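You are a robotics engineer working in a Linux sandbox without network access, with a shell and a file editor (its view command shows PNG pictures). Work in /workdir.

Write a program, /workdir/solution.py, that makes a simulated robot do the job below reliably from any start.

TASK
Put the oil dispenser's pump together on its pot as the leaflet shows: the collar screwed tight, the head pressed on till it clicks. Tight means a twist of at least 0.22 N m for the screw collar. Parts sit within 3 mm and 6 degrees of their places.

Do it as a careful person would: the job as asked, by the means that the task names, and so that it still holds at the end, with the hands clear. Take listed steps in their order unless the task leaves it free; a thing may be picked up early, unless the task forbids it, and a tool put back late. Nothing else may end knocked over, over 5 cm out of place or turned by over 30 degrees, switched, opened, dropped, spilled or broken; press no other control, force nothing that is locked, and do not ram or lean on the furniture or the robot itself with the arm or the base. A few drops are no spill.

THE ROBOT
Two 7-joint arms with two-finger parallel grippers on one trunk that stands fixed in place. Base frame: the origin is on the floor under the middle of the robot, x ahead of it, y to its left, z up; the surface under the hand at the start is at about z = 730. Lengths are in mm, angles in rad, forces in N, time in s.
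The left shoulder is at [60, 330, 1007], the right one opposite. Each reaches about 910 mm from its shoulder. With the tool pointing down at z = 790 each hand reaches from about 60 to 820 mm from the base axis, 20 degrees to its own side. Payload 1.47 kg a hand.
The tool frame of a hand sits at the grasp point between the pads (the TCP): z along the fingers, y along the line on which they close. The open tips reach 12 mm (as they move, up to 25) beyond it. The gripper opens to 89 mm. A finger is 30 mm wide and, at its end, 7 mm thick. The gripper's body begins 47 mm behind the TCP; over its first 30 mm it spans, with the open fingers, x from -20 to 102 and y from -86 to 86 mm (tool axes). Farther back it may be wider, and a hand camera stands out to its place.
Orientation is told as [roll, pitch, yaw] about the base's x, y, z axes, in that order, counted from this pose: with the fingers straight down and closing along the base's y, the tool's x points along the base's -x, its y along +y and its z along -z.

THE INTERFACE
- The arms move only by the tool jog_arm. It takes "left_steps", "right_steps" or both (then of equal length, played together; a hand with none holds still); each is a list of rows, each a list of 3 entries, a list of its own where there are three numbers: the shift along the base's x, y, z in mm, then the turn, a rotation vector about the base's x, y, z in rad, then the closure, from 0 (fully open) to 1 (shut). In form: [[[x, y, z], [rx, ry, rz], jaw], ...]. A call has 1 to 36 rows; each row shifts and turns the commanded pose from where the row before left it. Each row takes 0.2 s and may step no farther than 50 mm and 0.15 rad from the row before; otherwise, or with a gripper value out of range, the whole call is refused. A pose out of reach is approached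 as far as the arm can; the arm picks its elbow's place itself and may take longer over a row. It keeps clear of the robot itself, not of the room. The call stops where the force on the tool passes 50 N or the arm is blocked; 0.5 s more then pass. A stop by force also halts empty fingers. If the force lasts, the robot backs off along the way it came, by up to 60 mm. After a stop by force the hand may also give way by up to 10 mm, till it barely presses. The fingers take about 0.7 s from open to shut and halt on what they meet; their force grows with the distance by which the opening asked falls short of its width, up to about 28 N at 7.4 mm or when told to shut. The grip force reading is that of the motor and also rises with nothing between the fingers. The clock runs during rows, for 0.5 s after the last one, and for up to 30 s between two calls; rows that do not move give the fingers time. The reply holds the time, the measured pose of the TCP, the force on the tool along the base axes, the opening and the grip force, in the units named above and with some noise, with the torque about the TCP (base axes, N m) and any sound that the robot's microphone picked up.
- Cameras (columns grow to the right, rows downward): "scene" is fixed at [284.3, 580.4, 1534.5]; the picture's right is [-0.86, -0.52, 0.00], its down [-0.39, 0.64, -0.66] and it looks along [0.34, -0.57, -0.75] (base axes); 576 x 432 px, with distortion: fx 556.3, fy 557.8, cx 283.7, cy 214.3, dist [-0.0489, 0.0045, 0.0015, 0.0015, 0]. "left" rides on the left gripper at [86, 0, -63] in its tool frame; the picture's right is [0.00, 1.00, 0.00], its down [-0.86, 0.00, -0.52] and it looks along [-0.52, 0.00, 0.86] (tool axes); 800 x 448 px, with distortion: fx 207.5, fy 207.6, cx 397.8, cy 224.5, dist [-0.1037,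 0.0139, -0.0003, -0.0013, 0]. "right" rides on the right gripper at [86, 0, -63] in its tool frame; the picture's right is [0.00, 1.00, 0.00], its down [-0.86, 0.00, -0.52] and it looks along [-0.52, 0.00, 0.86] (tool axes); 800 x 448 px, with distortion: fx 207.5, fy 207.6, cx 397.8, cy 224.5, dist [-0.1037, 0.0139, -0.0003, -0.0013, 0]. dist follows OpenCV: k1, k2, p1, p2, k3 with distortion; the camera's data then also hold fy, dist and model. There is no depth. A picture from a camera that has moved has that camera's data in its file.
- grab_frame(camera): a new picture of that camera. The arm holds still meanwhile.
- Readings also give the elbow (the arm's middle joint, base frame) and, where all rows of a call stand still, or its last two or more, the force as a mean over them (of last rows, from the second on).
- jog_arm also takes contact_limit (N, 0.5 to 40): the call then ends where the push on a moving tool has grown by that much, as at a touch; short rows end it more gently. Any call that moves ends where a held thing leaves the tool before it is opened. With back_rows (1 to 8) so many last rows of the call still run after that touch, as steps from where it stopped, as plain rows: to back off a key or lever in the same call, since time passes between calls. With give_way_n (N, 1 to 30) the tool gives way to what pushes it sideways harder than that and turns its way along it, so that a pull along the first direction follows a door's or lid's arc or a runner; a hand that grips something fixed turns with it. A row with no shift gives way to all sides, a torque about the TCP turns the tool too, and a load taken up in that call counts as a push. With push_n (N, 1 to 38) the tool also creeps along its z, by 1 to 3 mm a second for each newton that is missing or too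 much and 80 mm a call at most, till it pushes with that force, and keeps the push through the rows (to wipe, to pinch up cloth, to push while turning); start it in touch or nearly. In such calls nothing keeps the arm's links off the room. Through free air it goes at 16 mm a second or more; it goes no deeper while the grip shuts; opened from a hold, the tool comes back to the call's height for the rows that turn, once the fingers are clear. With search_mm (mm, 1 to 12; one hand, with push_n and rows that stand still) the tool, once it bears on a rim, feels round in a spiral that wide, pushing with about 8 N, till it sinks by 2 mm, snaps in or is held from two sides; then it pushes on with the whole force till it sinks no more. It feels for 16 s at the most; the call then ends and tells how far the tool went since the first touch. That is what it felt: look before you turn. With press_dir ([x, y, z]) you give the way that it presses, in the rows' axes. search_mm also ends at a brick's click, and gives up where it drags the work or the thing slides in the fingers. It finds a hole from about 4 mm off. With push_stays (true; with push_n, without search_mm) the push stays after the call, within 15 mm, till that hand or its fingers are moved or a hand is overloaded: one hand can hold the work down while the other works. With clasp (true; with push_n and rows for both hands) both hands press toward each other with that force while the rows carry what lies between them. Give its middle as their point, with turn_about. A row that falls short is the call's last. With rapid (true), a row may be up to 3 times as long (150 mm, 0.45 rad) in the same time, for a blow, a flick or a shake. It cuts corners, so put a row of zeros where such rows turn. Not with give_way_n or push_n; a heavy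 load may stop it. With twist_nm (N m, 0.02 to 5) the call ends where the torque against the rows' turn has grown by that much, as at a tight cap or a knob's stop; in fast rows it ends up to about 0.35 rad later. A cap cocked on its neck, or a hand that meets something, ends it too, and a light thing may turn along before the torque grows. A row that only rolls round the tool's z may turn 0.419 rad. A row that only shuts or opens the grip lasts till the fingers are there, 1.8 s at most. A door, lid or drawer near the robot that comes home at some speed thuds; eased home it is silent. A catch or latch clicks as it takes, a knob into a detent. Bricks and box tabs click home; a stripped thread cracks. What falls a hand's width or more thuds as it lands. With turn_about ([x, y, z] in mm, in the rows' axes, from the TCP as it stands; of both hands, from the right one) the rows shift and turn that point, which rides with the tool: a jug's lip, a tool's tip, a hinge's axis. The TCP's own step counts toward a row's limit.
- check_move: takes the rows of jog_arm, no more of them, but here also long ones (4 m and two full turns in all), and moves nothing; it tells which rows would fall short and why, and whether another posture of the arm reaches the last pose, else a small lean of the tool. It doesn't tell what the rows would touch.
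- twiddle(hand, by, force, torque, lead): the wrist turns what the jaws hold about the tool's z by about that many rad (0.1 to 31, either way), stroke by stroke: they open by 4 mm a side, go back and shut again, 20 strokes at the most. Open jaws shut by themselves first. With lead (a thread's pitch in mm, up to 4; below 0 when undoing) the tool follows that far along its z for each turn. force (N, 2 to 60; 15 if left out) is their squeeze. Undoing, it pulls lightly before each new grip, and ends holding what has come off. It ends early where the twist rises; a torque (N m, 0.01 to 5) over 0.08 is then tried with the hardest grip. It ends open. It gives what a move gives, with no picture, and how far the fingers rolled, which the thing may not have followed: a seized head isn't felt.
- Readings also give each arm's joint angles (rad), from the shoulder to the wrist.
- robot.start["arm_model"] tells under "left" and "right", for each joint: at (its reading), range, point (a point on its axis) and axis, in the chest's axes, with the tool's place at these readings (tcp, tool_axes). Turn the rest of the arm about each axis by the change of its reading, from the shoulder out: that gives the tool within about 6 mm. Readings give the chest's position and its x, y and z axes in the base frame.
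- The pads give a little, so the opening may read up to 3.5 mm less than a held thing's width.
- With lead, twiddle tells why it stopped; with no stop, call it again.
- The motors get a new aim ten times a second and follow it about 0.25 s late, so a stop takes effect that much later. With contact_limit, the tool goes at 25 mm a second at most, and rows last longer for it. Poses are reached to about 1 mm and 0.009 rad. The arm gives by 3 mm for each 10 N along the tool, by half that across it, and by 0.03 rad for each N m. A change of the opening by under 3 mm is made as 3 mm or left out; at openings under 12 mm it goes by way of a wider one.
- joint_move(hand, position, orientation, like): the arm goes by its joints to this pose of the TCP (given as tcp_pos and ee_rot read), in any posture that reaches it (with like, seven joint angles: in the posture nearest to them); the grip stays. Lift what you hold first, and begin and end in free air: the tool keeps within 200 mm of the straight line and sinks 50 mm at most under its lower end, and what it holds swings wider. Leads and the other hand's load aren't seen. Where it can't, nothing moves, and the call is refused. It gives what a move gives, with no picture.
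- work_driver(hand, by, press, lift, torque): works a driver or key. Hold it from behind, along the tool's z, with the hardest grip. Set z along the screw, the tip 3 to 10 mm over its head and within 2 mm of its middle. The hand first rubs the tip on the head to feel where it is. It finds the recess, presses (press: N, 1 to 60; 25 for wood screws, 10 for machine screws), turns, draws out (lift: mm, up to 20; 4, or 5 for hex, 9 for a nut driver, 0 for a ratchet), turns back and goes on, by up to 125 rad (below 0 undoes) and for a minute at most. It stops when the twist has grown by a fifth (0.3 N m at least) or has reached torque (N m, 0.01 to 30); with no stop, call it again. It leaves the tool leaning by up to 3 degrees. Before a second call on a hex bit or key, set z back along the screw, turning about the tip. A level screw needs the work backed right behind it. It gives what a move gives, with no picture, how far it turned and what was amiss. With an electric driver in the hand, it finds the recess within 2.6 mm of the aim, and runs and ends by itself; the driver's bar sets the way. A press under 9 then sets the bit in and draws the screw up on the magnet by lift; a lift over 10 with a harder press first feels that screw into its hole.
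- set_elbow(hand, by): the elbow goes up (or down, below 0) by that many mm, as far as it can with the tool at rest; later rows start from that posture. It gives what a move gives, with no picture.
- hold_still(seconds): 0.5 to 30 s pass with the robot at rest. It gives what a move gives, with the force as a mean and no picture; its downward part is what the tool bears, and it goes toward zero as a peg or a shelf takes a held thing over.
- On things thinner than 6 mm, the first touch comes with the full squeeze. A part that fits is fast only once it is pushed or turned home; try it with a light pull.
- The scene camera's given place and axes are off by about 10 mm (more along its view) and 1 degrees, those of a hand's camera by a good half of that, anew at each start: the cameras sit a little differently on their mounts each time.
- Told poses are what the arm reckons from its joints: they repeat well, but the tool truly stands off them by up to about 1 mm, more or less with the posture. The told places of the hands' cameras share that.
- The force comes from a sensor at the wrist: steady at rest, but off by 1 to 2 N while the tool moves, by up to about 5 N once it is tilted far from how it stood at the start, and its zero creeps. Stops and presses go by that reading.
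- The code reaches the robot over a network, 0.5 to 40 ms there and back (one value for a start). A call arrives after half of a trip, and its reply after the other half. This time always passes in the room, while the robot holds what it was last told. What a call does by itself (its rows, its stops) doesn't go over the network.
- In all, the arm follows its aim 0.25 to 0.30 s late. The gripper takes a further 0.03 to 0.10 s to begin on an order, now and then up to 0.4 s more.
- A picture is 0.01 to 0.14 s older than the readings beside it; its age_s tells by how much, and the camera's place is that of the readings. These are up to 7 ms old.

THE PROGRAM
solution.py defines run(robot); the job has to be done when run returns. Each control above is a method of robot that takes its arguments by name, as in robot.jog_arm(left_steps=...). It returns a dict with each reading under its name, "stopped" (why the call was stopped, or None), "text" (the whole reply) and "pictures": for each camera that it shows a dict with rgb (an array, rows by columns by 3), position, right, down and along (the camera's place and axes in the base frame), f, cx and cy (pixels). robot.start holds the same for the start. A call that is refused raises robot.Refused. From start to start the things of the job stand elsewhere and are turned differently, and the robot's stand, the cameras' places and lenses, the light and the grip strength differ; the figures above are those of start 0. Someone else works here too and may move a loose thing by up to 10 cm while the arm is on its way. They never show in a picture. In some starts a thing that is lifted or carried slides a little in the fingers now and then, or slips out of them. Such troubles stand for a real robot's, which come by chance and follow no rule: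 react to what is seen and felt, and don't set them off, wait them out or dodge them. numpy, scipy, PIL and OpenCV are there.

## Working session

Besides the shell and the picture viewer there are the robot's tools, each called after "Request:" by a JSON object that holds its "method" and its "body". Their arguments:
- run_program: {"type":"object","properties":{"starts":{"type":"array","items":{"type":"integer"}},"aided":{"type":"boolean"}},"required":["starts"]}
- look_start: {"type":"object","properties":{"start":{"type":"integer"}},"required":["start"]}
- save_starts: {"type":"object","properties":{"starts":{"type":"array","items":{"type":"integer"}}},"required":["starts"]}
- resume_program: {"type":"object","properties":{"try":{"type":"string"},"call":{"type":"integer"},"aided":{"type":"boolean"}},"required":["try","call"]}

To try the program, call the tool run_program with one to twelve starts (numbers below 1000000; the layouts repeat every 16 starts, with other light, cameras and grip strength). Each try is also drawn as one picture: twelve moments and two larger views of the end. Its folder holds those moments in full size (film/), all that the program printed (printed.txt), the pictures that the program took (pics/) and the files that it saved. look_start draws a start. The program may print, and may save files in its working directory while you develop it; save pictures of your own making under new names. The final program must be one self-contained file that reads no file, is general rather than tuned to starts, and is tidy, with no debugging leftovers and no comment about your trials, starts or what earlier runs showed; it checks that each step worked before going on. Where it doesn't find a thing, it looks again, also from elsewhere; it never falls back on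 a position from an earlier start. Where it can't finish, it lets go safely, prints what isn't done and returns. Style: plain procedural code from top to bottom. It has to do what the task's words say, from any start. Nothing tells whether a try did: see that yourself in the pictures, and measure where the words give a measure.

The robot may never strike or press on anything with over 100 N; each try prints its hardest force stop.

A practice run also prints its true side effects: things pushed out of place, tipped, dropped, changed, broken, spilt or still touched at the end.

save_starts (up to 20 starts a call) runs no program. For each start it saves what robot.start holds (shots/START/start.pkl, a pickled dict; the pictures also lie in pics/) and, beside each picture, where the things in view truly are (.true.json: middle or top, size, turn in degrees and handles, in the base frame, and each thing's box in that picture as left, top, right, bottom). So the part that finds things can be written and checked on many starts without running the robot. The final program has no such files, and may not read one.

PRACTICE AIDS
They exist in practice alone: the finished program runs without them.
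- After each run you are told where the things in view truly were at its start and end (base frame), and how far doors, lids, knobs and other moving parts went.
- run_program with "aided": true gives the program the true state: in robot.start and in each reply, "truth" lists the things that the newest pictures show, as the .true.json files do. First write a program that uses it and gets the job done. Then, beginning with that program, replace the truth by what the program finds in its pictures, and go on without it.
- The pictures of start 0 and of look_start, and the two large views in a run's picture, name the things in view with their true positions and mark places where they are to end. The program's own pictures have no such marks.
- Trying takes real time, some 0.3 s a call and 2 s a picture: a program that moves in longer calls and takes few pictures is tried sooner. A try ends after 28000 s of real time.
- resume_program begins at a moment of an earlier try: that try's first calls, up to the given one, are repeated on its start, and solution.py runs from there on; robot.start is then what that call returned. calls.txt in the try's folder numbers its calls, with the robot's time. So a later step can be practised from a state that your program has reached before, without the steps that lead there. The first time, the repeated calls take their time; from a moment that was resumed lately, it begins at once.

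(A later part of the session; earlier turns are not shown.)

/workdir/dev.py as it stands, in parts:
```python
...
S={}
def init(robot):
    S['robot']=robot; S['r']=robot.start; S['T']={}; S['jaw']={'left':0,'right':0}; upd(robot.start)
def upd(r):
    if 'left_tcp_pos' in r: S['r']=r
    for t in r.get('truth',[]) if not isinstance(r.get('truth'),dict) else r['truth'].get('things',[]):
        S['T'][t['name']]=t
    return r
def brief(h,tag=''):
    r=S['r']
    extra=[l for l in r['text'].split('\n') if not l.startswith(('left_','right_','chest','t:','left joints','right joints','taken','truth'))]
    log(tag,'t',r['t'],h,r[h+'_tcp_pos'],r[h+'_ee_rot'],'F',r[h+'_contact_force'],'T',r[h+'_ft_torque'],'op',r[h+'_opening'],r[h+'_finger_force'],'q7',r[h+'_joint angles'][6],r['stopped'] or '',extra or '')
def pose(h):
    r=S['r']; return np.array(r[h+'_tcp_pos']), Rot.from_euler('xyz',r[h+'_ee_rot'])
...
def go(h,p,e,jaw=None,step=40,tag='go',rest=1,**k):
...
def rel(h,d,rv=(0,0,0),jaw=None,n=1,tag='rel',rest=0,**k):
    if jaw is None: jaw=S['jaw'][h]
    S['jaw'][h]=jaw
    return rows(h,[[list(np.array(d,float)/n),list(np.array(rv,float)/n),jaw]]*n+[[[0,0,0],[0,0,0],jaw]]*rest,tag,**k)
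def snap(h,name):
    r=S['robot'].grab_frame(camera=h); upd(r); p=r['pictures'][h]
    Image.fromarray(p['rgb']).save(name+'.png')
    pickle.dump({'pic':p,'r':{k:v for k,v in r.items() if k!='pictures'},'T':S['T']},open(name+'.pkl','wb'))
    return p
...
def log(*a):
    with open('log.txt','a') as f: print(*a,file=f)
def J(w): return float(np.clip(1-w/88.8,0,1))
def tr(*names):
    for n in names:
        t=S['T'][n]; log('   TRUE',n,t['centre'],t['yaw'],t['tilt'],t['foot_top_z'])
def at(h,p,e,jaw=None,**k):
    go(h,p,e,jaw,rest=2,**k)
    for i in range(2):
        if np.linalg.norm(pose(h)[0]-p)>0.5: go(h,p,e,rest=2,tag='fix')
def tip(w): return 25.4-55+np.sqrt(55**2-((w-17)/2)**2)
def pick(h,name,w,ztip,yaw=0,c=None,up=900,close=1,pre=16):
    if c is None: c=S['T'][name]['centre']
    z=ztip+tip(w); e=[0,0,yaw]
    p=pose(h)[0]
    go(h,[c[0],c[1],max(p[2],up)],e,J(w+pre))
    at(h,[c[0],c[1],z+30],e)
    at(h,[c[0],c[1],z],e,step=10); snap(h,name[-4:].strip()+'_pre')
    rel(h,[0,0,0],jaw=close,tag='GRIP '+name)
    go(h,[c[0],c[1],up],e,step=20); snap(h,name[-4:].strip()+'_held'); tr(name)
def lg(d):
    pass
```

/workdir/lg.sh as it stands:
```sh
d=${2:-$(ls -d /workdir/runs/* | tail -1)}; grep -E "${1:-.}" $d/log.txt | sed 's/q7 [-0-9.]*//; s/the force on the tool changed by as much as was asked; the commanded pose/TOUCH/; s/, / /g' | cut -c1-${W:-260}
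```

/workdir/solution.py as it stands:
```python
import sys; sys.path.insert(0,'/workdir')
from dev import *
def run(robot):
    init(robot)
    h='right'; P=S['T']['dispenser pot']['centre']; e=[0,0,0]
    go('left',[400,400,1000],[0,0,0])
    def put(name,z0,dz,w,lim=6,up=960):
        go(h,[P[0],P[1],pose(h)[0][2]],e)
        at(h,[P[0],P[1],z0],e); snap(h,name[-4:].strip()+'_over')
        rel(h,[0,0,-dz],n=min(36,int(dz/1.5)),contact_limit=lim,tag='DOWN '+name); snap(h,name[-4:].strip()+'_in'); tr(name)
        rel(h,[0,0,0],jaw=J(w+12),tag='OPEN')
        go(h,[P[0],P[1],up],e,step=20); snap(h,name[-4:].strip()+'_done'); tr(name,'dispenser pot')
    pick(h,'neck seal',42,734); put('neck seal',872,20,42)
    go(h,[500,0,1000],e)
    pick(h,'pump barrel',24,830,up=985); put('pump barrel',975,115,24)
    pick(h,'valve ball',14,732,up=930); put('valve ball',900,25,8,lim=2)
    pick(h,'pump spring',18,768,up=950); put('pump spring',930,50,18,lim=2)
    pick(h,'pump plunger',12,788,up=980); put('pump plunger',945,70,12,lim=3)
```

```bash
cd /workdir; ./lg.sh "GRIP|DOWN|OPEN|TRUE|stop|\['"
```

```text
GRIP neck seal t 8.7 right [389.7 -213.7 758.4] [0.0 0.003 0.0] F [0.0 0.2 0.0] T [-0.03 0.0 0.0] op 0.0 22.6   
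   TRUE neck seal [333.0 -138.0 736.0] 35.0 0 [730.0 742.0]
DOWN neck seal t 17.3 right [553.4 -106.9 862.1] [-0.002 -0.003 0.0] F [-0.3 0.1 0.8] T [-0.06 -0.03 0.0] op 0.0 22.2  stopped in row 10 (right hand): TOUCH now lies on the row's line as far along as the tool got ["stopped in row 10 (right hand): the force on 
   TRUE neck seal [333.0 -138.0 736.0] 35.0 0 [730.0 742.0]
OPEN t 18.7 right [553.2 -107.2 862.1] [0.003 0.004 0.0] F [0.1 0.0 0.1] T [-0.01 0.02 0.0] op 54.0 0.0   
   TRUE neck seal [333.0 -138.0 736.0] 35.0 0 [730.0 742.0]
   TRUE dispenser pot [553.0 -107.0 784.0] -95.0 0 [730.0 838.0]
go t 23.9 right [566.4 122.4 998.6] [0.0 -0.002 0.0] F [0.1 0.2 0.1] T [-0.02 0.02 -0.01] op 40.0 0.1   ['right hand out of reach approached as far as the arm can: row 4 (row 4: the arm is stretched; short by 8.0 mm and 0.0 rad)']
GRIP pump barrel t 33.3 right [569.7 129.5 855.4] [0.005 0.005 -0.002] F [0.3 0.3 0.9] T [0.0 0.01 0.0] op 24.4 27.8   
   TRUE pump barrel [570.0 127.0 915.0] 85.0 1 [859.0 971.0]
DOWN pump barrel t 47.1 right [553.1 -106.5 868.4] [0.003 -0.001 0.0] F [-0.3 0.3 0.8] T [-0.04 -0.03 0.0] op 24.4 27.8  stopped in row 36 (right hand): TOUCH now lies on the row's line as far along as the tool got ["stopped in row 36 (right hand): the force o
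   TRUE pump barrel [553.0 -106.0 799.0] 85.0 0 [743.0 854.0]
OPEN t 48.3 right [552.6 -107.1 868.3] [0.003 -0.001 0.0] F [-0.4 0.2 0.4] T [-0.04 -0.05 -0.01] op 36.4 0.0   
   TRUE pump barrel [553.0 -106.0 798.0] 85.0 0 [743.0 854.0]
   TRUE dispenser pot [553.0 -107.0 784.0] -95.0 0 [730.0 838.0]
GRIP valve ball t 61.7 right [587.4 -291.1 757.2] [0.0 0.0 0.002] F [-0.2 0.2 0.1] T [-0.03 -0.03 0.01] op 14.0 28.4   
   TRUE valve ball [587.0 -292.0 910.0] -144.0 0 [903.0 917.0]
DOWN valve ball t 73.5 right [553.2 -106.8 879.2] [0.0 0.002 0.0] F [0.0 0.1 0.5] T [-0.01 -0.04 0.01] op 14.0 28.4  stopped in row 15 (right hand): TOUCH now lies on the row's line as far along as the tool got ["stopped in row 15 (right hand): the force on th
   TRUE valve ball [552.0 -107.0 859.0] -144.0 0 [852.0 866.0]
OPEN t 74.7 right [553.1 -106.8 879.2] [0.0 0.002 0.0] F [-0.4 0.2 0.3] T [-0.02 -0.05 0.01] op 20.4 0.1   
   TRUE valve ball [553.0 -106.0 758.0] 163.0 90 [748.0 768.0]
   TRUE dispenser pot [553.0 -107.0 784.0] -95.0 0 [730.0 838.0]
GRIP pump spring t 88.0 right [691.9 -168.6 793.2] [0.0 -0.002 0.0] F [-0.2 0.0 0.0] T [-0.01 -0.03 0.01] op 18.3 27.6   
   TRUE pump spring [692.0 -167.0 913.0] 111.0 2 [887.0 938.0]
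DOWN pump spring t 100.8 right [553.3 -107.2 880.1] [0.0 -0.002 0.0] F [-0.3 -0.2 0.1] T [0.02 -0.03 0.0] op 18.3 27.9   
   TRUE pump spring [553.0 -107.0 842.0] 111.0 1 [817.0 867.0]
OPEN t 102.0 right [553.2 -107.2 880.3] [0.0 -0.002 0.0] F [-0.2 -0.1 0.3] T [0.02 -0.02 0.01] op 30.0 0.1   
   TRUE pump spring [554.0 -107.0 797.0] 106.0 0 [772.0 822.0]
   TRUE dispenser pot [553.0 -107.0 784.0] -95.0 0 [730.0 838.0]
GRIP pump plunger t 114.6 right [573.6 34.5 813.2] [0.005 -0.002 0.0] F [-0.2 0.0 0.2] T [0.0 -0.04 0.0] op 12.0 28.2   
   TRUE pump plunger [574.0 35.0 941.0] -78.0 0 [903.0 978.0]
DOWN pump plunger t 128.8 right [553.2 -107.0 899.3] [0.001 0.004 0.0] F [-0.1 0.1 0.5] T [0.0 -0.04 0.01] op 12.0 27.9  stopped in row 27 (right hand): TOUCH now lies on the row's line as far along as the tool got ["stopped in row 27 (right hand): the force o
   TRUE pump plunger [554.0 -107.0 860.0] -78.0 0 [822.0 897.0]
OPEN t 130.0 right [553.2 -107.0 899.3] [0.001 0.004 0.0] F [-0.1 0.0 0.1] T [0.0 -0.01 0.01] op 23.9 0.2   
   TRUE pump plunger [553.0 -107.0 859.0] -78.0 0 [822.0 897.0]
   TRUE dispenser pot [553.0 -107.0 784.0] -95.0 0 [730.0 838.0]
```

```bash
cd /workdir; python3 - <<'E'
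s=open('dev.py').read()
a=s.index('def pick(');b=s.index('def lg(')
s=s[:a]+'''def pick(h,name,w,ztip,yaw=0,off=0,up=900,close=1,pre=16):
    def cen():
        t=S['T'][name];c=np.array(t['centre']);a=np.radians(t['yaw']);return c+off*np.array([-np.sin(a),np.cos(a),0])
    z=ztip+tip(w); e=[0,0,yaw]
    for k in range(3):
        c=cen();p=pose(h)[0]
        go(h,[c[0],c[1],max(p[2],up)],e,J(w+pre)); snap(h,'tmp'); tr(name)
        if np.linalg.norm(cen()-c)>1: continue
        at(h,[c[0],c[1],z+30],e); snap(h,'tmp'); tr(name)
        if np.linalg.norm(cen()-c)>1: continue
        at(h,[c[0],c[1],z],e,step=10); snap(h,name[-4:].strip()+'_pre'); tr(name)
        if np.linalg.norm(cen()-c)<1: break
        rel(h,[0,0,50],n=2)
    rel(h,[0,0,0],jaw=close,tag='GRIP '+name)
    go(h,[c[0],c[1],up],e,step=20); snap(h,name[-4:].strip()+'_held'); tr(name)
'''
s=s.replace("r['stopped'] or '',extra or '')","extra or '')")
open('dev.py','w').write(s)
E
cat >> solution.py <<'E'
    pick(h,'screw collar',52,738,up=1000)
    go(h,[P[0],P[1],1000],e); at(h,[P[0],P[1],945],e); snap(h,'llar_over')
    rel(h,[0,0,-85],n=36,contact_limit=4,tag='DOWN collar'); snap(h,'llar_in'); tr('screw collar','pump plunger','neck seal','pump barrel')
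    rel(h,[0,0,0],n=4,tag='DOWN rest')
E
```

```text
(no output)
```

Request:
{"method": "run_program", "body": {"starts": [1], "aided": true}}

```text
start 1: the program ran to its end; ended at 156 s after 124 calls; force stops 0; side effects: dp collar is still touched; picture: runs/008_start1/film.png
truly, at the start (base frame, mm): dispenser pot middle [553.0, -107.0, 784.0], turned -95.0 degrees; neck seal middle [390.0, -214.0, 736.0], turned 35.0 degrees; pump barrel middle [570.0, 129.0, 785.0], turned 85.0 degrees; valve ball middle [587.0, -291.0, 737.0], turned -144.0 degrees; pump spring middle [692.0, -168.0, 755.0], turned 111.0 degrees; pump plunger middle [574.0, 35.0, 773.0], turned -78.0 degrees; screw collar middle [409.0, -128.0, 748.0], turned -152.0 degrees; pump head middle [565.0, -379.0, 743.0], turned 34.0 degrees; ball rest middle [496.0, -230.0, 734.0], turned 90.0 degrees; drying block middle [574.0, 35.0, 743.0], turned -78.0 degrees; small coconut oil bottle middle [406.0, 487.0, 788.0], turned -110.0 degrees; small coconut oil bottle middle [486.0, 487.0, 788.0], turned -90.0 degrees; strainer cover middle [606.0, -480.0, 777.0], turned 90.0 degrees; small coconut oil bottle middle [566.0, 487.0, 788.0], turned -70.0 degrees
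truly, at the end (base frame, mm): dispenser pot middle [553.0, -107.0, 784.0], turned -95.0 degrees; neck seal middle [554.0, -107.0, 840.0], turned 35.0 degrees; pump barrel middle [553.0, -107.0, 807.0], turned 84.0 degrees; valve ball middle [552.0, -107.0, 766.0], turned -137.0 degrees; pump spring middle [552.0, -106.0, 805.0], turned 106.0 degrees; pump plunger middle [554.0, -107.0, 868.0], turned -78.0 degrees; screw collar middle [552.0, -106.0, 880.0], turned -152.0 degrees; pump head middle [565.0, -379.0, 743.0], turned 34.0 degrees; drying block middle [574.0, 35.0, 743.0], turned -78.0 degrees; ball rest middle [496.0, -230.0, 734.0], turned 90.0 degrees; small coconut oil bottle middle [406.0, 487.0, 788.0], turned -110.0 degrees; small coconut oil bottle middle [486.0, 487.0, 788.0], turned -90.0 degrees; small coconut oil bottle middle [566.0, 487.0, 788.0], turned -70.0 degrees; leaflet middle [851.0, -108.0, 863.0], turned -93.0 degrees; green price rail middle [506.0, 558.0, 756.0], turned 0.0 degrees; sign board middle [506.0, 600.0, 769.0], turned 0.0 degrees
```

```bash
cd /workdir; W=170 ./lg.sh "GRIP|DOWN|TRUE|stop|\['" | uniq | grep -v "TRUE disp"; tail -3 $(ls -d runs/* | tail -1)/calls.txt
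```

```text
   TRUE neck seal [390.0 -214.0 736.0] 35.0 0 [730.0 742.0]
GRIP neck seal t 9.6 right [389.4 -213.6 758.3] [-0.002 -0.002 0.0] F [-0.1 0.0 0.2] T [0.0 -0.01 0.01] op 40.7 27.8  
   TRUE neck seal [391.0 -214.0 877.0] 35.0 0 [871.0 884.0]
DOWN neck seal t 18.9 right [553.5 -106.5 865.1] [0.001 -0.002 0.0] F [0.5 0.2 0.4] T [-0.03 -0.01 0.01] op 40.7 27.9  ["stopped in row 8 (right hand): TOUCH now lies on 
   TRUE neck seal [554.0 -107.0 843.0] 35.0 0 [837.0 849.0]
go t 26.0 right [566.3 122.0 1000.2] [0.002 0.0 0.002] F [-0.1 0.1 0.0] T [-0.01 -0.01 0.0] op 40.0 0.1  ['right hand out of reach approached as far as the arm can: row 4
   TRUE pump barrel [570.0 129.0 785.0] 85.0 0 [730.0 841.0]
GRIP pump barrel t 35.2 right [569.8 128.6 855.2] [0.002 0.002 0.0] F [-0.1 0.0 0.2] T [-0.02 -0.02 0.01] op 24.4 27.8  
   TRUE pump barrel [569.0 128.0 915.0] 85.0 0 [859.0 970.0]
DOWN pump barrel t 49.0 right [554.1 -106.6 876.9] [0.0 -0.002 0.002] F [-0.4 -0.1 0.4] T [0.0 -0.05 0.0] op 24.4 27.9  ["stopped in row 34 (right hand): TOUCH now lies o
   TRUE pump barrel [554.0 -107.0 807.0] 85.0 0 [751.0 863.0]
   TRUE valve ball [587.0 -291.0 737.0] -144.0 0 [730.0 744.0]
GRIP valve ball t 64.2 right [587.3 -291.1 757.9] [-0.007 0.0 0.0] F [-0.2 0.3 0.1] T [-0.04 -0.04 0.0] op 14.0 28.0  
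   TRUE valve ball [586.0 -291.0 909.0] -144.0 1 [902.0 916.0]
DOWN valve ball t 75.2 right [552.5 -106.5 887.6] [0.0 -0.005 0.002] F [-0.4 0.1 0.8] T [-0.01 -0.03 0.0] op 14.0 27.5  ["stopped in row 10 (right hand): TOUCH now lies o
   TRUE valve ball [552.0 -107.0 867.0] -144.0 1 [860.0 874.0]
   TRUE valve ball [553.0 -107.0 766.0] -136.0 47 [755.0 777.0]
   TRUE pump spring [692.0 -168.0 755.0] 111.0 0 [730.0 780.0]
GRIP pump spring t 87.7 right [692.4 -167.9 793.1] [0.003 0.005 0.002] F [-0.1 -0.1 0.1] T [0.01 -0.02 0.01] op 18.1 27.8  
   TRUE pump spring [692.0 -167.0 912.0] 111.0 1 [887.0 937.0]
DOWN pump spring t 102.3 right [553.1 -107.6 887.4] [0.002 0.003 0.0] F [-0.1 0.1 0.5] T [-0.01 -0.03 0.0] op 18.1 28.0  ["stopped in row 30 (right hand): TOUCH now lies 
   TRUE pump spring [553.0 -108.0 849.0] 111.0 1 [824.0 875.0]
   TRUE pump spring [553.0 -107.0 805.0] 106.0 0 [780.0 830.0]
   TRUE pump plunger [574.0 35.0 773.0] -78.0 0 [736.0 811.0]
GRIP pump plunger t 114.2 right [573.8 34.9 813.8] [0.0 -0.002 0.002] F [-0.2 -0.2 0.3] T [0.0 -0.04 0.01] op 12.0 27.4  
   TRUE pump plunger [574.0 35.0 940.0] -78.0 0 [902.0 977.0]
DOWN pump plunger t 127.4 right [552.9 -107.2 907.9] [0.0 0.005 0.0] F [0.0 0.1 0.4] T [-0.01 -0.03 0.0] op 12.0 28.5  ["stopped in row 22 (right hand): TOUCH now lies on
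   TRUE pump plunger [553.0 -107.0 868.0] -78.0 1 [830.0 905.0]
   TRUE screw collar [409.0 -128.0 748.0] -152.0 0 [730.0 766.0]
GRIP screw collar t 140.3 right [409.2 -127.0 761.5] [-0.002 0.002 0.0] F [0.8 0.6 2.8] T [-0.02 0.02 0.0] op 51.7 27.8  
   TRUE screw collar [408.0 -129.0 987.0] -152.0 0 [969.0 1005.0]
DOWN collar t 154.7 right [553.6 -106.1 893.1] [-0.005 0.009 0.0] F [0.0 0.1 0.6] T [-0.04 0.0 0.01] op 51.7 27.3  ["stopped in row 25 (right hand): TOUCH now lies on the
   TRUE screw collar [552.0 -106.0 880.0] -152.0 0 [861.0 898.0]
   TRUE pump plunger [554.0 -107.0 868.0] -78.0 1 [830.0 905.0]
   TRUE neck seal [554.0 -107.0 840.0] 35.0 1 [833.0 847.0]
   TRUE pump barrel [553.0 -107.0 807.0] 84.0 1 [751.0 862.0]
DOWN rest t 156.3 right [553.5 -106.2 893.1] [-0.005 0.007 0.0] F [0.1 0.0 0.1] T [-0.02 0.01 0.01] op 51.7 27.5  
122 154.7 s jog_arm
123 154.7 s grab_frame
124 156.3 s jog_arm
```

```bash
cd /workdir; cat >> dev.py <<'E'
def montage(files,out,box=(300,60,500,260),s=2,cols=4):
    import cv2
    ims=[cv2.resize(np.array(Image.open(f))[::-1,::-1][box[1]:box[3],box[0]:box[2]],None,fx=s,fy=s,interpolation=cv2.INTER_CUBIC) for f in files]
    while len(ims)%cols: ims.append(ims[0]*0)
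    Image.fromarray(np.vstack([np.hstack(ims[i:i+cols]) for i in range(0,len(ims),cols)])).save(out)
E
python3 -c "
from dev import *
d='runs/008_start1/'
montage([d+n+'.png' for n in 'seal_pre seal_held seal_over seal_done rrel_pre rrel_over rrel_in rrel_done ball_pre ball_over ring_pre ring_over nger_pre nger_over nger_done llar_pre llar_over llar_in'.split()],'pics/m.png',box=(310,90,490,300),s=1.5,cols=6)"
cat > solution.py <<'E'
import sys; sys.path.insert(0,'/workdir')
from dev import *
def run(robot):
    init(robot)
    h='right'; e=[0,0,0]; S['jaw'][h]=1
    def show(): snap(h,'tmp'); tr('screw collar','pump plunger','neck seal','pump barrel')
    for i in range(3):
        rel(h,[0,0,-3],n=2,rest=2,tag='DOWN'); show()
    for d in ([0.7,0,0],[0.7,0,0],[0,-0.7,0]):
        rel(h,d,n=1,rest=2,tag='SIDE'); show()
    rel(h,[0,0,-50],n=36,contact_limit=8,tag='DOWN collar'); show()
    rel(h,[0,0,0],n=4,tag='DOWN rest')
    rel(h,[0,0,0],n=10,push_n=10,tag='DOWN push'); show()
    rel(h,[0,0,0],n=10,push_n=25,tag='DOWN push'); show()
E
```

```text
(no output)
```

Request:
{"method": "resume_program", "body": {"try": "008_start1", "call": 124, "aided": true}}

```text
start 1: the program ran to its end; ended at 176 s after 19 calls; force stops 0; side effects: dp collar is still touched; picture: runs/009_start1/film.png
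truly, at the start (base frame, mm): dispenser pot middle [553.0, -107.0, 784.0], turned -95.0 degrees; neck seal middle [390.0, -214.0, 736.0], turned 35.0 degrees; pump barrel middle [570.0, 129.0, 785.0], turned 85.0 degrees; valve ball middle [587.0, -291.0, 737.0], turned -144.0 degrees; pump spring middle [692.0, -168.0, 755.0], turned 111.0 degrees; pump plunger middle [574.0, 35.0, 773.0], turned -78.0 degrees; screw collar middle [409.0, -128.0, 748.0], turned -152.0 degrees; pump head middle [565.0, -379.0, 743.0], turned 34.0 degrees; ball rest middle [496.0, -230.0, 734.0], turned 90.0 degrees; drying block middle [574.0, 35.0, 743.0], turned -78.0 degrees; small coconut oil bottle middle [406.0, 487.0, 788.0], turned -110.0 degrees; small coconut oil bottle middle [486.0, 487.0, 788.0], turned -90.0 degrees; strainer cover middle [606.0, -480.0, 777.0], turned 90.0 degrees; small coconut oil bottle middle [566.0, 487.0, 788.0], turned -70.0 degrees
truly, at the end (base frame, mm): dispenser pot middle [553.0, -107.0, 784.0], turned -95.0 degrees; neck seal middle [554.0, -107.0, 837.0], turned 35.0 degrees; pump barrel middle [551.0, -107.0, 804.0], turned 84.0 degrees; valve ball middle [549.0, -107.0, 763.0], turned -138.0 degrees; pump spring middle [551.0, -106.0, 802.0], turned 105.0 degrees; pump plunger middle [554.0, -107.0, 865.0], turned -79.0 degrees; screw collar middle [554.0, -107.0, 853.0], turned -148.0 degrees; pump head middle [565.0, -379.0, 743.0], turned 34.0 degrees; drying block middle [574.0, 35.0, 743.0], turned -78.0 degrees; ball rest middle [496.0, -230.0, 734.0], turned 90.0 degrees; small coconut oil bottle middle [406.0, 487.0, 788.0], turned -110.0 degrees; small coconut oil bottle middle [486.0, 487.0, 788.0], turned -90.0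 degrees; leaflet middle [851.0, -108.0, 863.0], turned -93.0 degrees; small coconut oil bottle middle [566.0, 487.0, 788.0], turned -70.0 degrees; green price rail middle [506.0, 558.0, 756.0], turned 0.0 degrees; sign board middle [506.0, 600.0, 769.0], turned 0.0 degrees
```

```bash
cd /workdir; W=200 ./lg.sh ; tail -3 $(ls -d runs/* | tail -1)/calls.txt
```

```text
DOWN t 157.7 right [553.8 -106.2 892.8] [-0.003 0.0 0.0] F [0.1 0.0 4.1] T [-0.06 -0.01 0.01] op 51.7 28.1  
   TRUE screw collar [553.0 -106.0 880.0] -152.0 0 [861.0 898.0]
   TRUE pump plunger [554.0 -107.0 867.0] -78.0 1 [830.0 905.0]
   TRUE neck seal [554.0 -107.0 840.0] 35.0 1 [833.0 847.0]
   TRUE pump barrel [553.0 -107.0 807.0] 84.0 1 [751.0 862.0]
DOWN t 159.3 right [555.1 -105.7 892.3] [-0.002 -0.003 0.0] F [0.8 0.0 6.9] T [-0.06 -0.03 0.01] op 51.7 28.0  
   TRUE screw collar [554.0 -106.0 879.0] -152.0 0 [860.0 897.0]
   TRUE pump plunger [554.0 -107.0 867.0] -78.0 3 [829.0 905.0]
   TRUE neck seal [554.0 -107.0 840.0] 36.0 3 [832.0 847.0]
   TRUE pump barrel [552.0 -107.0 806.0] 84.0 3 [750.0 863.0]
DOWN t 160.9 right [555.9 -105.8 890.2] [-0.002 -0.005 0.0] F [1.2 -0.1 8.0] T [-0.08 -0.05 0.02] op 51.7 28.5  
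   TRUE screw collar [555.0 -106.0 877.0] -152.0 0 [858.0 895.0]
   TRUE pump plunger [555.0 -107.0 865.0] -78.0 4 [827.0 903.0]
   TRUE neck seal [553.0 -107.0 838.0] 36.0 4 [830.0 846.0]
   TRUE pump barrel [551.0 -107.0 804.0] 84.0 4 [747.0 861.0]
SIDE t 162.3 right [556.4 -105.8 890.0] [-0.002 -0.005 0.0] F [1.0 0.0 7.9] T [-0.08 -0.04 0.01] op 51.7 28.2  
   TRUE screw collar [555.0 -106.0 877.0] -152.0 0 [858.0 895.0]
   TRUE pump plunger [555.0 -107.0 865.0] -78.0 4 [827.0 903.0]
   TRUE neck seal [553.0 -107.0 838.0] 36.0 4 [829.0 846.0]
   TRUE pump barrel [550.0 -107.0 804.0] 84.0 4 [747.0 861.0]
SIDE t 163.7 right [557.3 -105.7 889.9] [-0.003 -0.005 0.0] F [0.7 -0.1 7.9] T [-0.07 -0.03 0.01] op 51.7 27.7  
   TRUE screw collar [556.0 -106.0 876.0] -152.0 0 [858.0 895.0]
   TRUE pump plunger [555.0 -107.0 865.0] -78.0 5 [827.0 903.0]
   TRUE neck seal [553.0 -107.0 837.0] 36.0 4 [829.0 846.0]
   TRUE pump barrel [550.0 -107.0 804.0] 84.0 4 [747.0 861.0]
SIDE t 165.2 right [557.2 -105.9 889.9] [-0.002 -0.005 0.0] F [0.7 0.1 7.9] T [-0.08 -0.04 0.01] op 51.7 28.1  
   TRUE screw collar [556.0 -106.0 876.0] -152.0 0 [858.0 895.0]
   TRUE pump plunger [555.0 -107.0 865.0] -78.0 5 [827.0 903.0]
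   TRUE neck seal [553.0 -107.0 837.0] 36.0 4 [829.0 846.0]
   TRUE pump barrel [550.0 -107.0 804.0] 84.0 4 [747.0 861.0]
DOWN collar t 169.1 right [554.5 -106.8 866.5] [-0.005 0.007 0.0] F [1.8 0.8 -4.1] T [0.0 -0.02 0.01] op 51.7 27.4  ["stopped in row 16 (right hand): TOUCH now lies on the row's line as far along as t
   TRUE screw collar [553.0 -107.0 853.0] -152.0 0 [835.0 871.0]
   TRUE pump plunger [554.0 -107.0 865.0] -79.0 1 [827.0 902.0]
   TRUE neck seal [553.0 -107.0 837.0] 35.0 3 [830.0 844.0]
   TRUE pump barrel [551.0 -107.0 803.0] 84.0 3 [747.0 860.0]
DOWN rest t 170.7 right [554.5 -106.9 868.2] [-0.004 0.005 0.0] F [0.1 0.2 -0.2] T [-0.04 0.02 0.0] op 51.7 27.6  
DOWN push t 173.3 right [554.8 -106.7 866.2] [-0.004 0.004 0.0] F [-5.0 -2.4 10.8] T [-0.07 0.14 0.01] op 51.7 27.7  
   TRUE screw collar [554.0 -107.0 853.0] -152.0 0 [835.0 871.0]
   TRUE pump plunger [554.0 -107.0 865.0] -79.0 2 [827.0 902.0]
   TRUE neck seal [553.0 -107.0 837.0] 35.0 3 [830.0 844.0]
   TRUE pump barrel [551.0 -107.0 804.0] 84.0 3 [747.0 860.0]
DOWN push t 176.1 right [557.5 -106.5 858.2] [-0.003 -0.005 -0.002] F [-4.3 -3.6 21.7] T [-0.13 0.22 -0.01] op 51.2 26.9  
   TRUE screw collar [554.0 -107.0 853.0] -148.0 0 [835.0 871.0]
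   TRUE pump plunger [554.0 -107.0 865.0] -79.0 2 [827.0 902.0]
   TRUE neck seal [554.0 -107.0 837.0] 35.0 3 [830.0 844.0]
   TRUE pump barrel [551.0 -107.0 804.0] 84.0 3 [747.0 860.0]
141 173.3 s grab_frame
142 176.1 s jog_arm
143 176.2 s grab_frame
```

View /workdir/pics/m.png

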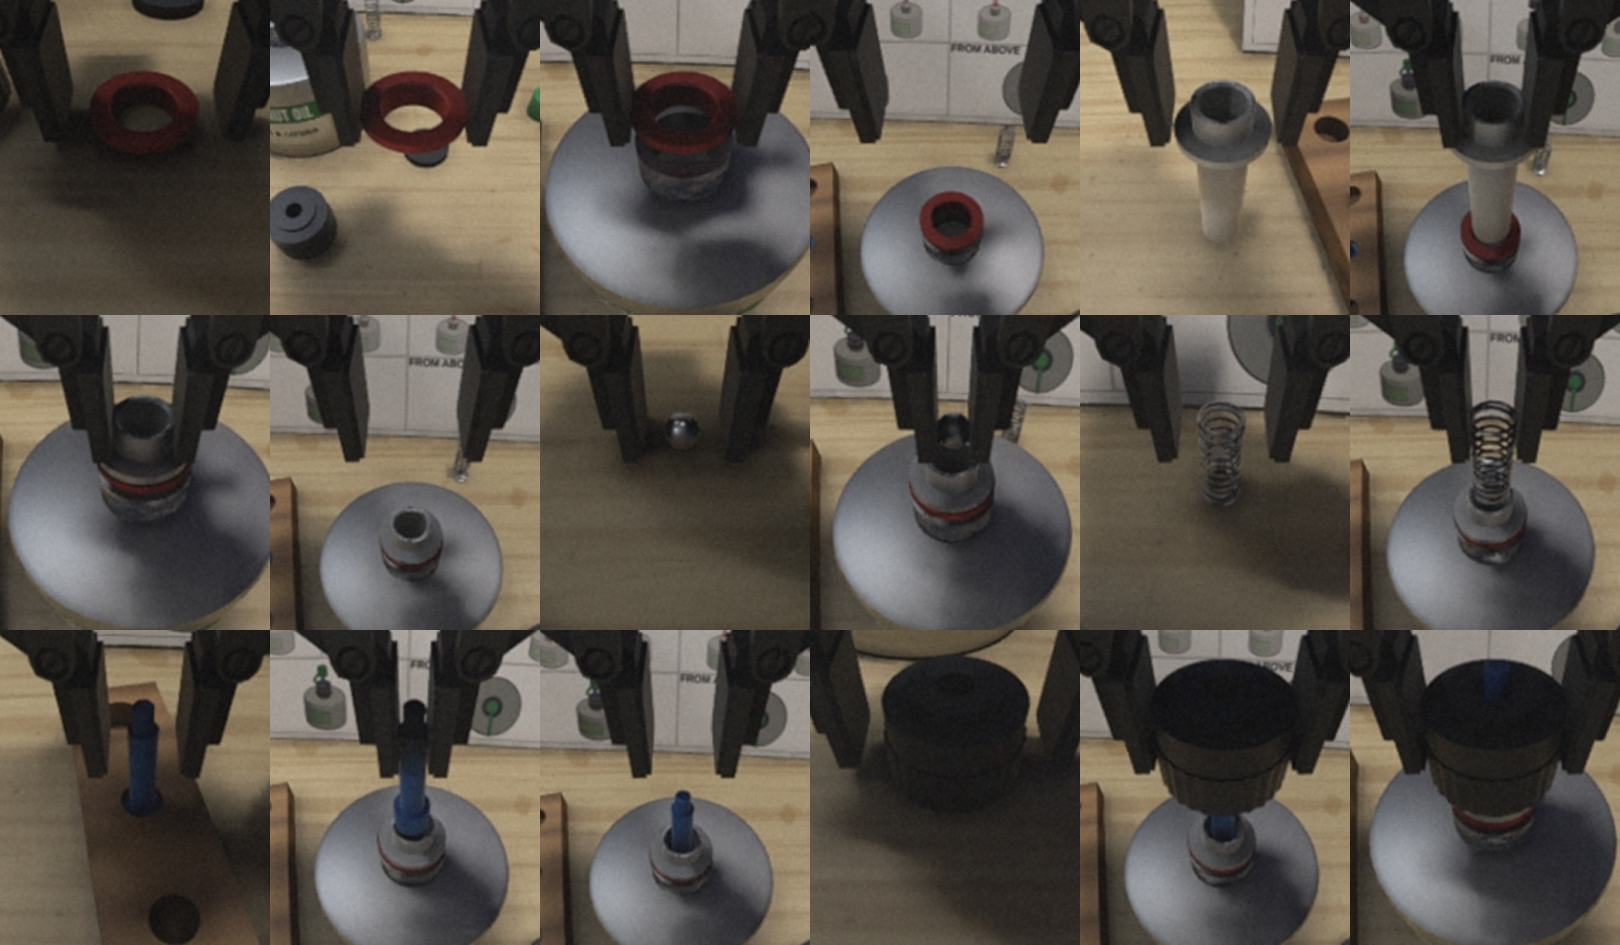

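```bash
cd /workdir; cat > solution.py <<'E'
import sys; sys.path.insert(0,'/workdir')
from dev import *
def run(robot):
    init(robot)
    h='right'; P=S['T']['dispenser pot']['centre']; e=[0,0,0]
    go('left',[400,400,1000],[0,0,0])
    def put(name,z0,dz,w,lim=6,up=960):
        go(h,[P[0],P[1],pose(h)[0][2]],e)
        at(h,[P[0],P[1],z0],e); snap(h,name[-4:].strip()+'_over')
        rel(h,[0,0,-dz],n=min(36,int(dz/1.5)),contact_limit=lim,tag='DOWN '+name); snap(h,name[-4:].strip()+'_in'); tr(name)
        rel(h,[0,0,0],jaw=J(w+12),tag='OPEN')
        go(h,[P[0],P[1],up],e,step=20); snap(h,name[-4:].strip()+'_done'); tr(name,'dispenser pot')
    pick(h,'neck seal',42,738); put('neck seal',876,20,42,lim=4,up=890)
    at(h,[P[0],P[1],880],e,J(26))
    rel(h,[0,0,-15],n=15,contact_limit=2,tag='DOWN touch')
    for i in range(7):
        rel(h,[0,0,-2],n=2,rest=2,tag='DOWN press'); snap(h,'tmp'); tr('neck seal')
        if S['r'][h+'_contact_force'][2]>25: break
    rel(h,[0,0,60],n=3); snap(h,'seal_pressed'); tr('neck seal')
    go(h,[500,0,1000],e)
    pick(h,'pump barrel',24,830,up=985); put('pump barrel',975,115,24)
    pick(h,'valve ball',14,732,up=930); put('valve ball',900,25,8,lim=2)
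    pick(h,'pump spring',18,768,up=950); put('pump spring',930,50,18,lim=2)
    pick(h,'pump plunger',12,788,up=980); put('pump plunger',945,70,12,lim=3)
    pick(h,'screw collar',52,738,up=1000)
    go(h,[P[0],P[1],1000],e); at(h,[P[0],P[1],945],e); snap(h,'llar_over')
    rel(h,[0,0,-85],n=36,contact_limit=3,tag='DOWN collar'); snap(h,'llar_in'); tr('screw collar','pump plunger','neck seal','pump barrel')
E
```

```text
(no output)
```

Request:
{"method": "run_program", "body": {"starts": [1], "aided": true}}

```text
start 1: the program ran to its end; ended at 171 s after 140 calls; force stops 0; side effects: dp collar is still touched; picture: runs/010_start1/film.png
truly, at the start (base frame, mm): dispenser pot middle [553.0, -107.0, 784.0], turned -95.0 degrees; neck seal middle [390.0, -214.0, 736.0], turned 35.0 degrees; pump barrel middle [570.0, 129.0, 785.0], turned 85.0 degrees; valve ball middle [587.0, -291.0, 737.0], turned -144.0 degrees; pump spring middle [692.0, -168.0, 755.0], turned 111.0 degrees; pump plunger middle [574.0, 35.0, 773.0], turned -78.0 degrees; screw collar middle [409.0, -128.0, 748.0], turned -152.0 degrees; pump head middle [565.0, -379.0, 743.0], turned 34.0 degrees; ball rest middle [496.0, -230.0, 734.0], turned 90.0 degrees; drying block middle [574.0, 35.0, 743.0], turned -78.0 degrees; small coconut oil bottle middle [406.0, 487.0, 788.0], turned -110.0 degrees; small coconut oil bottle middle [486.0, 487.0, 788.0], turned -90.0 degrees; strainer cover middle [606.0, -480.0, 777.0], turned 90.0 degrees; small coconut oil bottle middle [566.0, 487.0, 788.0], turned -70.0 degrees
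truly, at the end (base frame, mm): dispenser pot middle [553.0, -107.0, 784.0], turned -95.0 degrees; neck seal middle [554.0, -107.0, 836.0], turned 35.0 degrees; pump barrel middle [554.0, -107.0, 802.0], turned 83.0 degrees; valve ball middle [554.0, -107.0, 762.0], turned -143.0 degrees; pump spring middle [553.0, -108.0, 801.0], turned 101.0 degrees; pump plunger middle [554.0, -107.0, 863.0], turned -78.0 degrees; screw collar middle [554.0, -107.0, 857.0], turned -152.0 degrees; pump head middle [565.0, -379.0, 743.0], turned 34.0 degrees; drying block middle [574.0, 35.0, 743.0], turned -78.0 degrees; ball rest middle [496.0, -230.0, 734.0], turned 90.0 degrees; small coconut oil bottle middle [406.0, 487.0, 788.0], turned -110.0 degrees; small coconut oil bottle middle [486.0, 487.0, 788.0], turned -90.0 degrees; small coconut oil bottle middle [566.0, 487.0, 788.0], turned -70.0 degrees; leaflet middle [851.0, -108.0, 863.0], turned -93.0 degrees; green price rail middle [506.0, 558.0, 756.0], turned 0.0 degrees; sign board middle [506.0, 600.0, 769.0], turned 0.0 degrees
```

```bash
cd /workdir; W=125 ./lg.sh "GRIP|DOWN|TRUE|stop|\['" | uniq | grep -v "TRUE disp"; tail -1 $(ls -d runs/* | tail -1)/calls.txt
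```

```text
   TRUE neck seal [390.0 -214.0 736.0] 35.0 0 [730.0 742.0]
GRIP neck seal t 9.6 right [389.7 -213.6 761.9] [0.0 -0.002 -0.007] F [0.0 0.1 0.3] T [-0.02 -0.01 0.0] op 40.7 27.4  
   TRUE neck seal [390.0 -215.0 874.0] 36.0 0 [868.0 880.0]
DOWN neck seal t 19.9 right [552.5 -106.8 867.7] [0.002 0.0 -0.007] F [0.8 0.0 -1.4] T [-0.03 -0.05 0.01] op 40.7 27.7  ["sto
   TRUE neck seal [553.0 -107.0 842.0] 35.0 0 [835.0 848.0]
DOWN touch t 28.6 right [552.5 -107.2 872.6] [0.002 0.002 0.002] F [-0.1 0.1 0.6] T [-0.02 0.01 0.0] op 26.0 0.1  ["stopped i
DOWN press t 30.0 right [552.7 -107.2 872.4] [0.002 0.002 0.002] F [-1.3 -0.2 4.2] T [-0.05 0.04 -0.01] op 26.0 0.0  
   TRUE neck seal [553.0 -107.0 841.0] 35.0 0 [835.0 847.0]
DOWN press t 31.6 right [552.8 -107.3 872.0] [0.002 0.002 0.002] F [-3.0 -0.9 7.6] T [-0.07 0.08 0.01] op 26.0 0.2  
   TRUE neck seal [554.0 -107.0 841.0] 35.0 0 [835.0 847.0]
DOWN press t 33.2 right [552.9 -107.3 871.8] [0.003 0.002 0.002] F [-4.0 -1.4 9.6] T [-0.03 0.13 0.02] op 26.5 0.7  
   TRUE neck seal [554.0 -107.0 841.0] 35.0 0 [835.0 847.0]
DOWN press t 34.8 right [553.0 -107.1 870.3] [0.003 0.002 0.002] F [-5.1 -1.6 10.8] T [-0.08 0.11 0.01] op 26.5 0.9  
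   TRUE neck seal [554.0 -107.0 839.0] 35.0 0 [833.0 845.0]
DOWN press t 36.4 right [553.3 -107.3 868.4] [0.003 0.002 0.002] F [-5.4 -1.8 11.4] T [-0.08 0.14 0.02] op 26.5 1.4  
   TRUE neck seal [554.0 -107.0 837.0] 35.0 0 [831.0 843.0]
DOWN press t 38.0 right [553.1 -107.3 867.1] [0.003 0.002 0.002] F [-5.2 -1.9 11.3] T [-0.05 0.13 0.01] op 26.5 0.6  
   TRUE neck seal [554.0 -107.0 836.0] 35.0 0 [830.0 842.0]
DOWN press t 39.6 right [553.1 -107.1 867.0] [0.002 0.002 0.002] F [-7.6 -2.4 15.5] T [-0.18 0.17 0.01] op 26.7 1.9  
   TRUE neck seal [554.0 -107.0 836.0] 35.0 0 [830.0 842.0]
go t 44.3 right [566.2 121.4 999.7] [0.0 0.002 0.0] F [-0.8 0.3 0.0] T [-0.02 -0.1 -0.02] op 40.0 0.1  ['right hand out of re
   TRUE pump barrel [570.0 129.0 785.0] 85.0 0 [730.0 841.0]
GRIP pump barrel t 51.5 right [569.8 128.5 855.5] [0.0 0.0 0.0] F [-0.1 0.2 0.2] T [-0.06 -0.02 0.0] op 24.4 27.9  
   TRUE pump barrel [569.0 129.0 914.0] 85.0 1 [859.0 970.0]
DOWN pump barrel t 60.2 right [554.3 -107.0 954.3] [-0.002 -0.004 0.002] F [0.6 0.3 0.2] T [-0.02 -0.11 0.0] op 24.4 27.8  ["
   TRUE pump barrel [554.0 -107.0 884.0] 85.0 1 [829.0 940.0]
   TRUE pump barrel [554.0 -107.0 803.0] 83.0 0 [747.0 858.0]
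   TRUE valve ball [587.0 -291.0 737.0] -144.0 0 [730.0 744.0]
GRIP valve ball t 73.7 right [586.5 -291.1 757.0] [-0.002 0.002 -0.005] F [-0.3 -0.2 0.1] T [0.03 -0.03 0.01] op 14.0 28.0  
   TRUE valve ball [588.0 -291.0 909.0] -143.0 0 [902.0 916.0]
DOWN valve ball t 86.8 right [553.5 -107.6 883.3] [0.004 0.002 0.004] F [0.0 0.0 0.6] T [0.01 -0.03 0.01] op 14.0 27.7  ["sto
   TRUE valve ball [554.0 -108.0 863.0] -143.0 1 [856.0 870.0]
OPEN t 88.6 right [553.5 -107.6 883.3] [0.004 0.002 -0.005] F [-0.2 0.0 0.1] T [0.01 -0.02 0.0] op 20.0 0.1  ['heard: thud']
   TRUE valve ball [554.0 -107.0 762.0] -143.0 7 [754.0 770.0]
   TRUE pump spring [692.0 -168.0 755.0] 111.0 0 [730.0 780.0]
GRIP pump spring t 98.0 right [691.9 -167.8 793.3] [0.004 0.003 -0.002] F [-0.2 0.1 0.1] T [-0.02 -0.04 0.0] op 18.1 27.9  
   TRUE pump spring [692.0 -168.0 912.0] 111.0 1 [886.0 937.0]
DOWN pump spring t 111.6 right [552.9 -107.3 883.3] [0.007 0.003 0.0] F [-0.2 0.0 0.5] T [0.01 -0.05 0.01] op 18.1 28.0  ["st
   TRUE pump spring [553.0 -107.0 845.0] 111.0 1 [820.0 871.0]
   TRUE pump spring [553.0 -107.0 801.0] 100.0 0 [776.0 826.0]
   TRUE pump plunger [574.0 35.0 773.0] -78.0 0 [736.0 811.0]
GRIP pump plunger t 126.2 right [574.5 35.3 813.7] [0.002 0.0 0.0] F [0.0 0.0 0.1] T [0.0 -0.01 0.0] op 12.0 28.2  
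   TRUE pump plunger [574.0 35.0 940.0] -78.0 1 [903.0 978.0]
DOWN pump plunger t 137.4 right [553.6 -106.8 903.7] [-0.002 -0.003 0.0] F [-0.3 0.0 0.6] T [0.01 -0.01 0.0] op 12.0 27.8  ["
   TRUE pump plunger [554.0 -107.0 864.0] -78.0 0 [826.0 901.0]
   TRUE pump plunger [554.0 -107.0 863.0] -78.0 0 [826.0 901.0]
   TRUE screw collar [409.0 -128.0 748.0] -152.0 0 [730.0 766.0]
   TRUE screw collar [359.0 -94.0 748.0] -153.0 0 [730.0 766.0]
GRIP screw collar t 152.7 right [358.6 -94.1 760.8] [0.002 0.003 0.0] F [-0.1 0.3 0.1] T [-0.05 -0.01 0.01] op 51.7 28.3  
   TRUE screw collar [359.0 -94.0 987.0] -153.0 0 [969.0 1006.0]
DOWN collar t 170.9 right [553.1 -106.7 867.9] [-0.002 0.0 -0.002] F [-0.5 -0.2 0.1] T [-0.02 -0.01 -0.01] op 51.7 27.6  ["st
   TRUE screw collar [554.0 -107.0 856.0] -152.0 0 [838.0 874.0]
   TRUE pump plunger [554.0 -107.0 863.0] -78.0 0 [826.0 901.0]
   TRUE neck seal [554.0 -107.0 836.0] 35.0 0 [830.0 842.0]
   TRUE pump barrel [554.0 -107.0 802.0] 83.0 0 [747.0 858.0]
140 170.9 s grab_frame
```

```bash
cd /workdir; cat > solution.py <<'E'
import sys; sys.path.insert(0,'/workdir')
from dev import *
def run(robot):
    init(robot)
    h='right'; e=[0,0,0]; S['jaw'][h]=1
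    def show(): snap(h,'tmp'); tr('screw collar','dispenser pot')
    rel(h,[0,0,0],n=6,push_n=5,tag='DOWN push'); show()
    for i in range(8):
        r=robot.twiddle(hand=h,by=4.0,force=20,lead=3,torque=0.3); upd(r); brief(h,'TW'); show()
        if 'tight' in r['text']: break
    tr('pump plunger','neck seal','pump barrel')
E
```

```text
(no output)
```

Request:
{"method": "resume_program", "body": {"try": "010_start1", "call": 140, "aided": true}}

```text
start 1: the program ran to its end; ended at 325 s after 18 calls; force stops 0; side effects: none; picture: runs/011_start1/film.png
truly, at the start (base frame, mm): dispenser pot middle [553.0, -107.0, 784.0], turned -95.0 degrees; neck seal middle [390.0, -214.0, 736.0], turned 35.0 degrees; pump barrel middle [570.0, 129.0, 785.0], turned 85.0 degrees; valve ball middle [587.0, -291.0, 737.0], turned -144.0 degrees; pump spring middle [692.0, -168.0, 755.0], turned 111.0 degrees; pump plunger middle [574.0, 35.0, 773.0], turned -78.0 degrees; screw collar middle [409.0, -128.0, 748.0], turned -152.0 degrees; pump head middle [565.0, -379.0, 743.0], turned 34.0 degrees; ball rest middle [496.0, -230.0, 734.0], turned 90.0 degrees; drying block middle [574.0, 35.0, 743.0], turned -78.0 degrees; small coconut oil bottle middle [406.0, 487.0, 788.0], turned -110.0 degrees; small coconut oil bottle middle [486.0, 487.0, 788.0], turned -90.0 degrees; strainer cover middle [606.0, -480.0, 777.0], turned 90.0 degrees; small coconut oil bottle middle [566.0, 487.0, 788.0], turned -70.0 degrees
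truly, at the end (base frame, mm): dispenser pot middle [552.0, -107.0, 784.0], turned -105.0 degrees; neck seal middle [552.0, -106.0, 836.0], turned 26.0 degrees; pump barrel middle [552.0, -107.0, 802.0], turned 74.0 degrees; valve ball middle [552.0, -107.0, 762.0], turned -145.0 degrees; pump spring middle [552.0, -108.0, 801.0], turned 86.0 degrees; pump plunger middle [552.0, -107.0, 863.0], turned -103.0 degrees; screw collar middle [552.0, -107.0, 844.0], turned 175.0 degrees; pump head middle [565.0, -379.0, 743.0], turned 34.0 degrees; drying block middle [574.0, 35.0, 743.0], turned -78.0 degrees; ball rest middle [496.0, -230.0, 734.0], turned 90.0 degrees; small coconut oil bottle middle [406.0, 487.0, 788.0], turned -110.0 degrees; small coconut oil bottle middle [486.0, 487.0, 788.0], turned -90.0 degrees; small coconut oil bottle middle [566.0, 487.0, 788.0], turned -70.0 degrees; leaflet middle [851.0, -108.0, 863.0], turned -93.0 degrees; green price rail middle [506.0, 558.0, 756.0], turned 0.0 degrees; sign board middle [506.0, 600.0, 769.0], turned 0.0 degrees
```

```bash
cd /workdir; W=500 ./lg.sh ; tail -1 $(ls -d runs/* | tail -1)/calls.txt
```

```text
DOWN push t 172.7 right [553.3 -106.5 865.9] [-0.002 -0.002 -0.002] F [-2.0 -1.1 3.8] T [-0.03 -0.02 0.01] op 51.7 27.4  
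   TRUE screw collar [554.0 -107.0 853.0] -151.0 1 [835.0 872.0]
   TRUE dispenser pot [553.0 -107.0 784.0] -95.0 0 [730.0 838.0]
TW t 181.8 right [553.0 -106.6 861.6] [0.0 -0.002 2.288] F [0.0 0.4 0.1] T [-0.06 0.0 0.01] op 64.8 0.1  ['fingers rolled: 3.997' 'strokes: 2']
   TRUE screw collar [553.0 -107.0 851.0] -20.0 0 [833.0 870.0]
   TRUE dispenser pot [553.0 -107.0 784.0] -95.0 0 [730.0 838.0]
TW t 200.2 right [553.2 -106.8 859.9] [0.004 -0.004 1.445] F [-0.2 0.1 0.2] T [-0.02 -0.02 0.0] op 64.8 0.2  ['fingers rolled: 3.997' 'strokes: 3']
   TRUE screw collar [553.0 -107.0 850.0] 111.0 0 [831.0 868.0]
   TRUE dispenser pot [553.0 -107.0 784.0] -95.0 0 [730.0 838.0]
TW t 226.9 right [553.6 -107.1 858.7] [-0.005 -0.007 -2.547] F [0.1 0.1 -0.1] T [-0.03 0.03 0.01] op 64.8 0.1  ['fingers rolled: 3.997' 'strokes: 3']
   TRUE screw collar [553.0 -107.0 848.0] -118.0 0 [829.0 866.0]
   TRUE dispenser pot [553.0 -107.0 784.0] -95.0 0 [730.0 838.0]
TW t 245.7 right [553.7 -107.3 856.5] [-0.011 -0.003 2.902] F [0.1 0.2 0.4] T [-0.04 0.02 0.01] op 64.8 0.0  ['fingers rolled: 3.997' 'strokes: 3']
   TRUE screw collar [553.0 -107.0 846.0] 13.0 0 [827.0 864.0]
   TRUE dispenser pot [553.0 -107.0 784.0] -95.0 0 [730.0 838.0]
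TW t 281.4 right [552.8 -106.2 855.8] [0.007 0.005 0.395] F [0.0 0.2 0.3] T [-0.02 0.0 0.01] op 64.8 0.0  ['fingers rolled: 3.176' 'strokes: 6' 'stopped: the twist at the wrist rose to the torque asked for']
   TRUE screw collar [552.0 -107.0 844.0] 180.0 0 [826.0 862.0]
   TRUE dispenser pot [552.0 -107.0 784.0] -102.0 0 [730.0 838.0]
TW t 302.2 right [552.3 -105.6 855.5] [-0.005 0.002 -2.1] F [0.0 0.3 0.3] T [-0.04 0.0 0.01] op 65.2 0.0  ['fingers rolled: 0.017' 'strokes: 2' 'stopped: the twist at the wrist rose to the torque asked for']
   TRUE screw collar [552.0 -106.0 844.0] -179.0 0 [826.0 862.0]
   TRUE dispenser pot [552.0 -106.0 784.0] -103.0 0 [730.0 838.0]
TW t 313.9 right [552.7 -105.3 855.6] [-0.005 0.002 -2.176] F [0.0 0.3 0.2] T [-0.05 -0.01 0.01] op 64.4 0.0  ['fingers rolled: 0.017' 'strokes: 2' 'stopped: the twist at the wrist rose to the torque asked for']
   TRUE screw collar [552.0 -107.0 844.0] 178.0 0 [826.0 862.0]
   TRUE dispenser pot [552.0 -107.0 784.0] -104.0 0 [730.0 838.0]
TW t 325.2 right [552.7 -105.4 855.8] [-0.006 0.0 -2.196] F [0.1 0.3 0.4] T [-0.05 0.03 0.01] op 64.4 0.1  ['fingers rolled: 0.0' 'strokes: 2' 'stopped: the twist at the wrist rose to the torque asked for']
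   TRUE screw collar [552.0 -107.0 844.0] 175.0 0 [826.0 862.0]
   TRUE dispenser pot [552.0 -107.0 784.0] -105.0 0 [730.0 838.0]
   TRUE pump plunger [552.0 -107.0 863.0] -103.0 0 [826.0 901.0]
   TRUE neck seal [552.0 -106.0 836.0] 26.0 0 [830.0 842.0]
   TRUE pump barrel [552.0 -107.0 802.0] 74.0 0 [747.0 858.0]
158 325.3 s grab_frame
```

```bash
cd /workdir; cat > solution.py <<'E'
import sys; sys.path.insert(0,'/workdir')
from dev import *
def run(robot):
    init(robot)
    h='right'; e=[0,0,0]; S['jaw'][h]=J(65)
    def show(): snap(h,'tmp'); log('      yaws',[S['T'][n]['yaw'] for n in ('screw collar','dispenser pot')],S['T']['screw collar']['foot_top_z'])
    log(S['r']['text'])
    q=S['r'][h+'_joint angles'][6]
    rel(h,[0,0,0],[0,0,0.0],jaw=1,tag='GRIP');
    rel(h,[0,0,0],n=4,tag='rest')
    rel(h,[0,0,0],[0,0,-2.0],n=20,twist_nm=0.1,tag='TW'); show()
    for i in range(12):
        rel(h,[0,0,0],[0,0,-0.1],n=2,rest=2,tag='TW',**({'push_n':15} if i>7 else {})); show()
E
```

```text
(no output)
```

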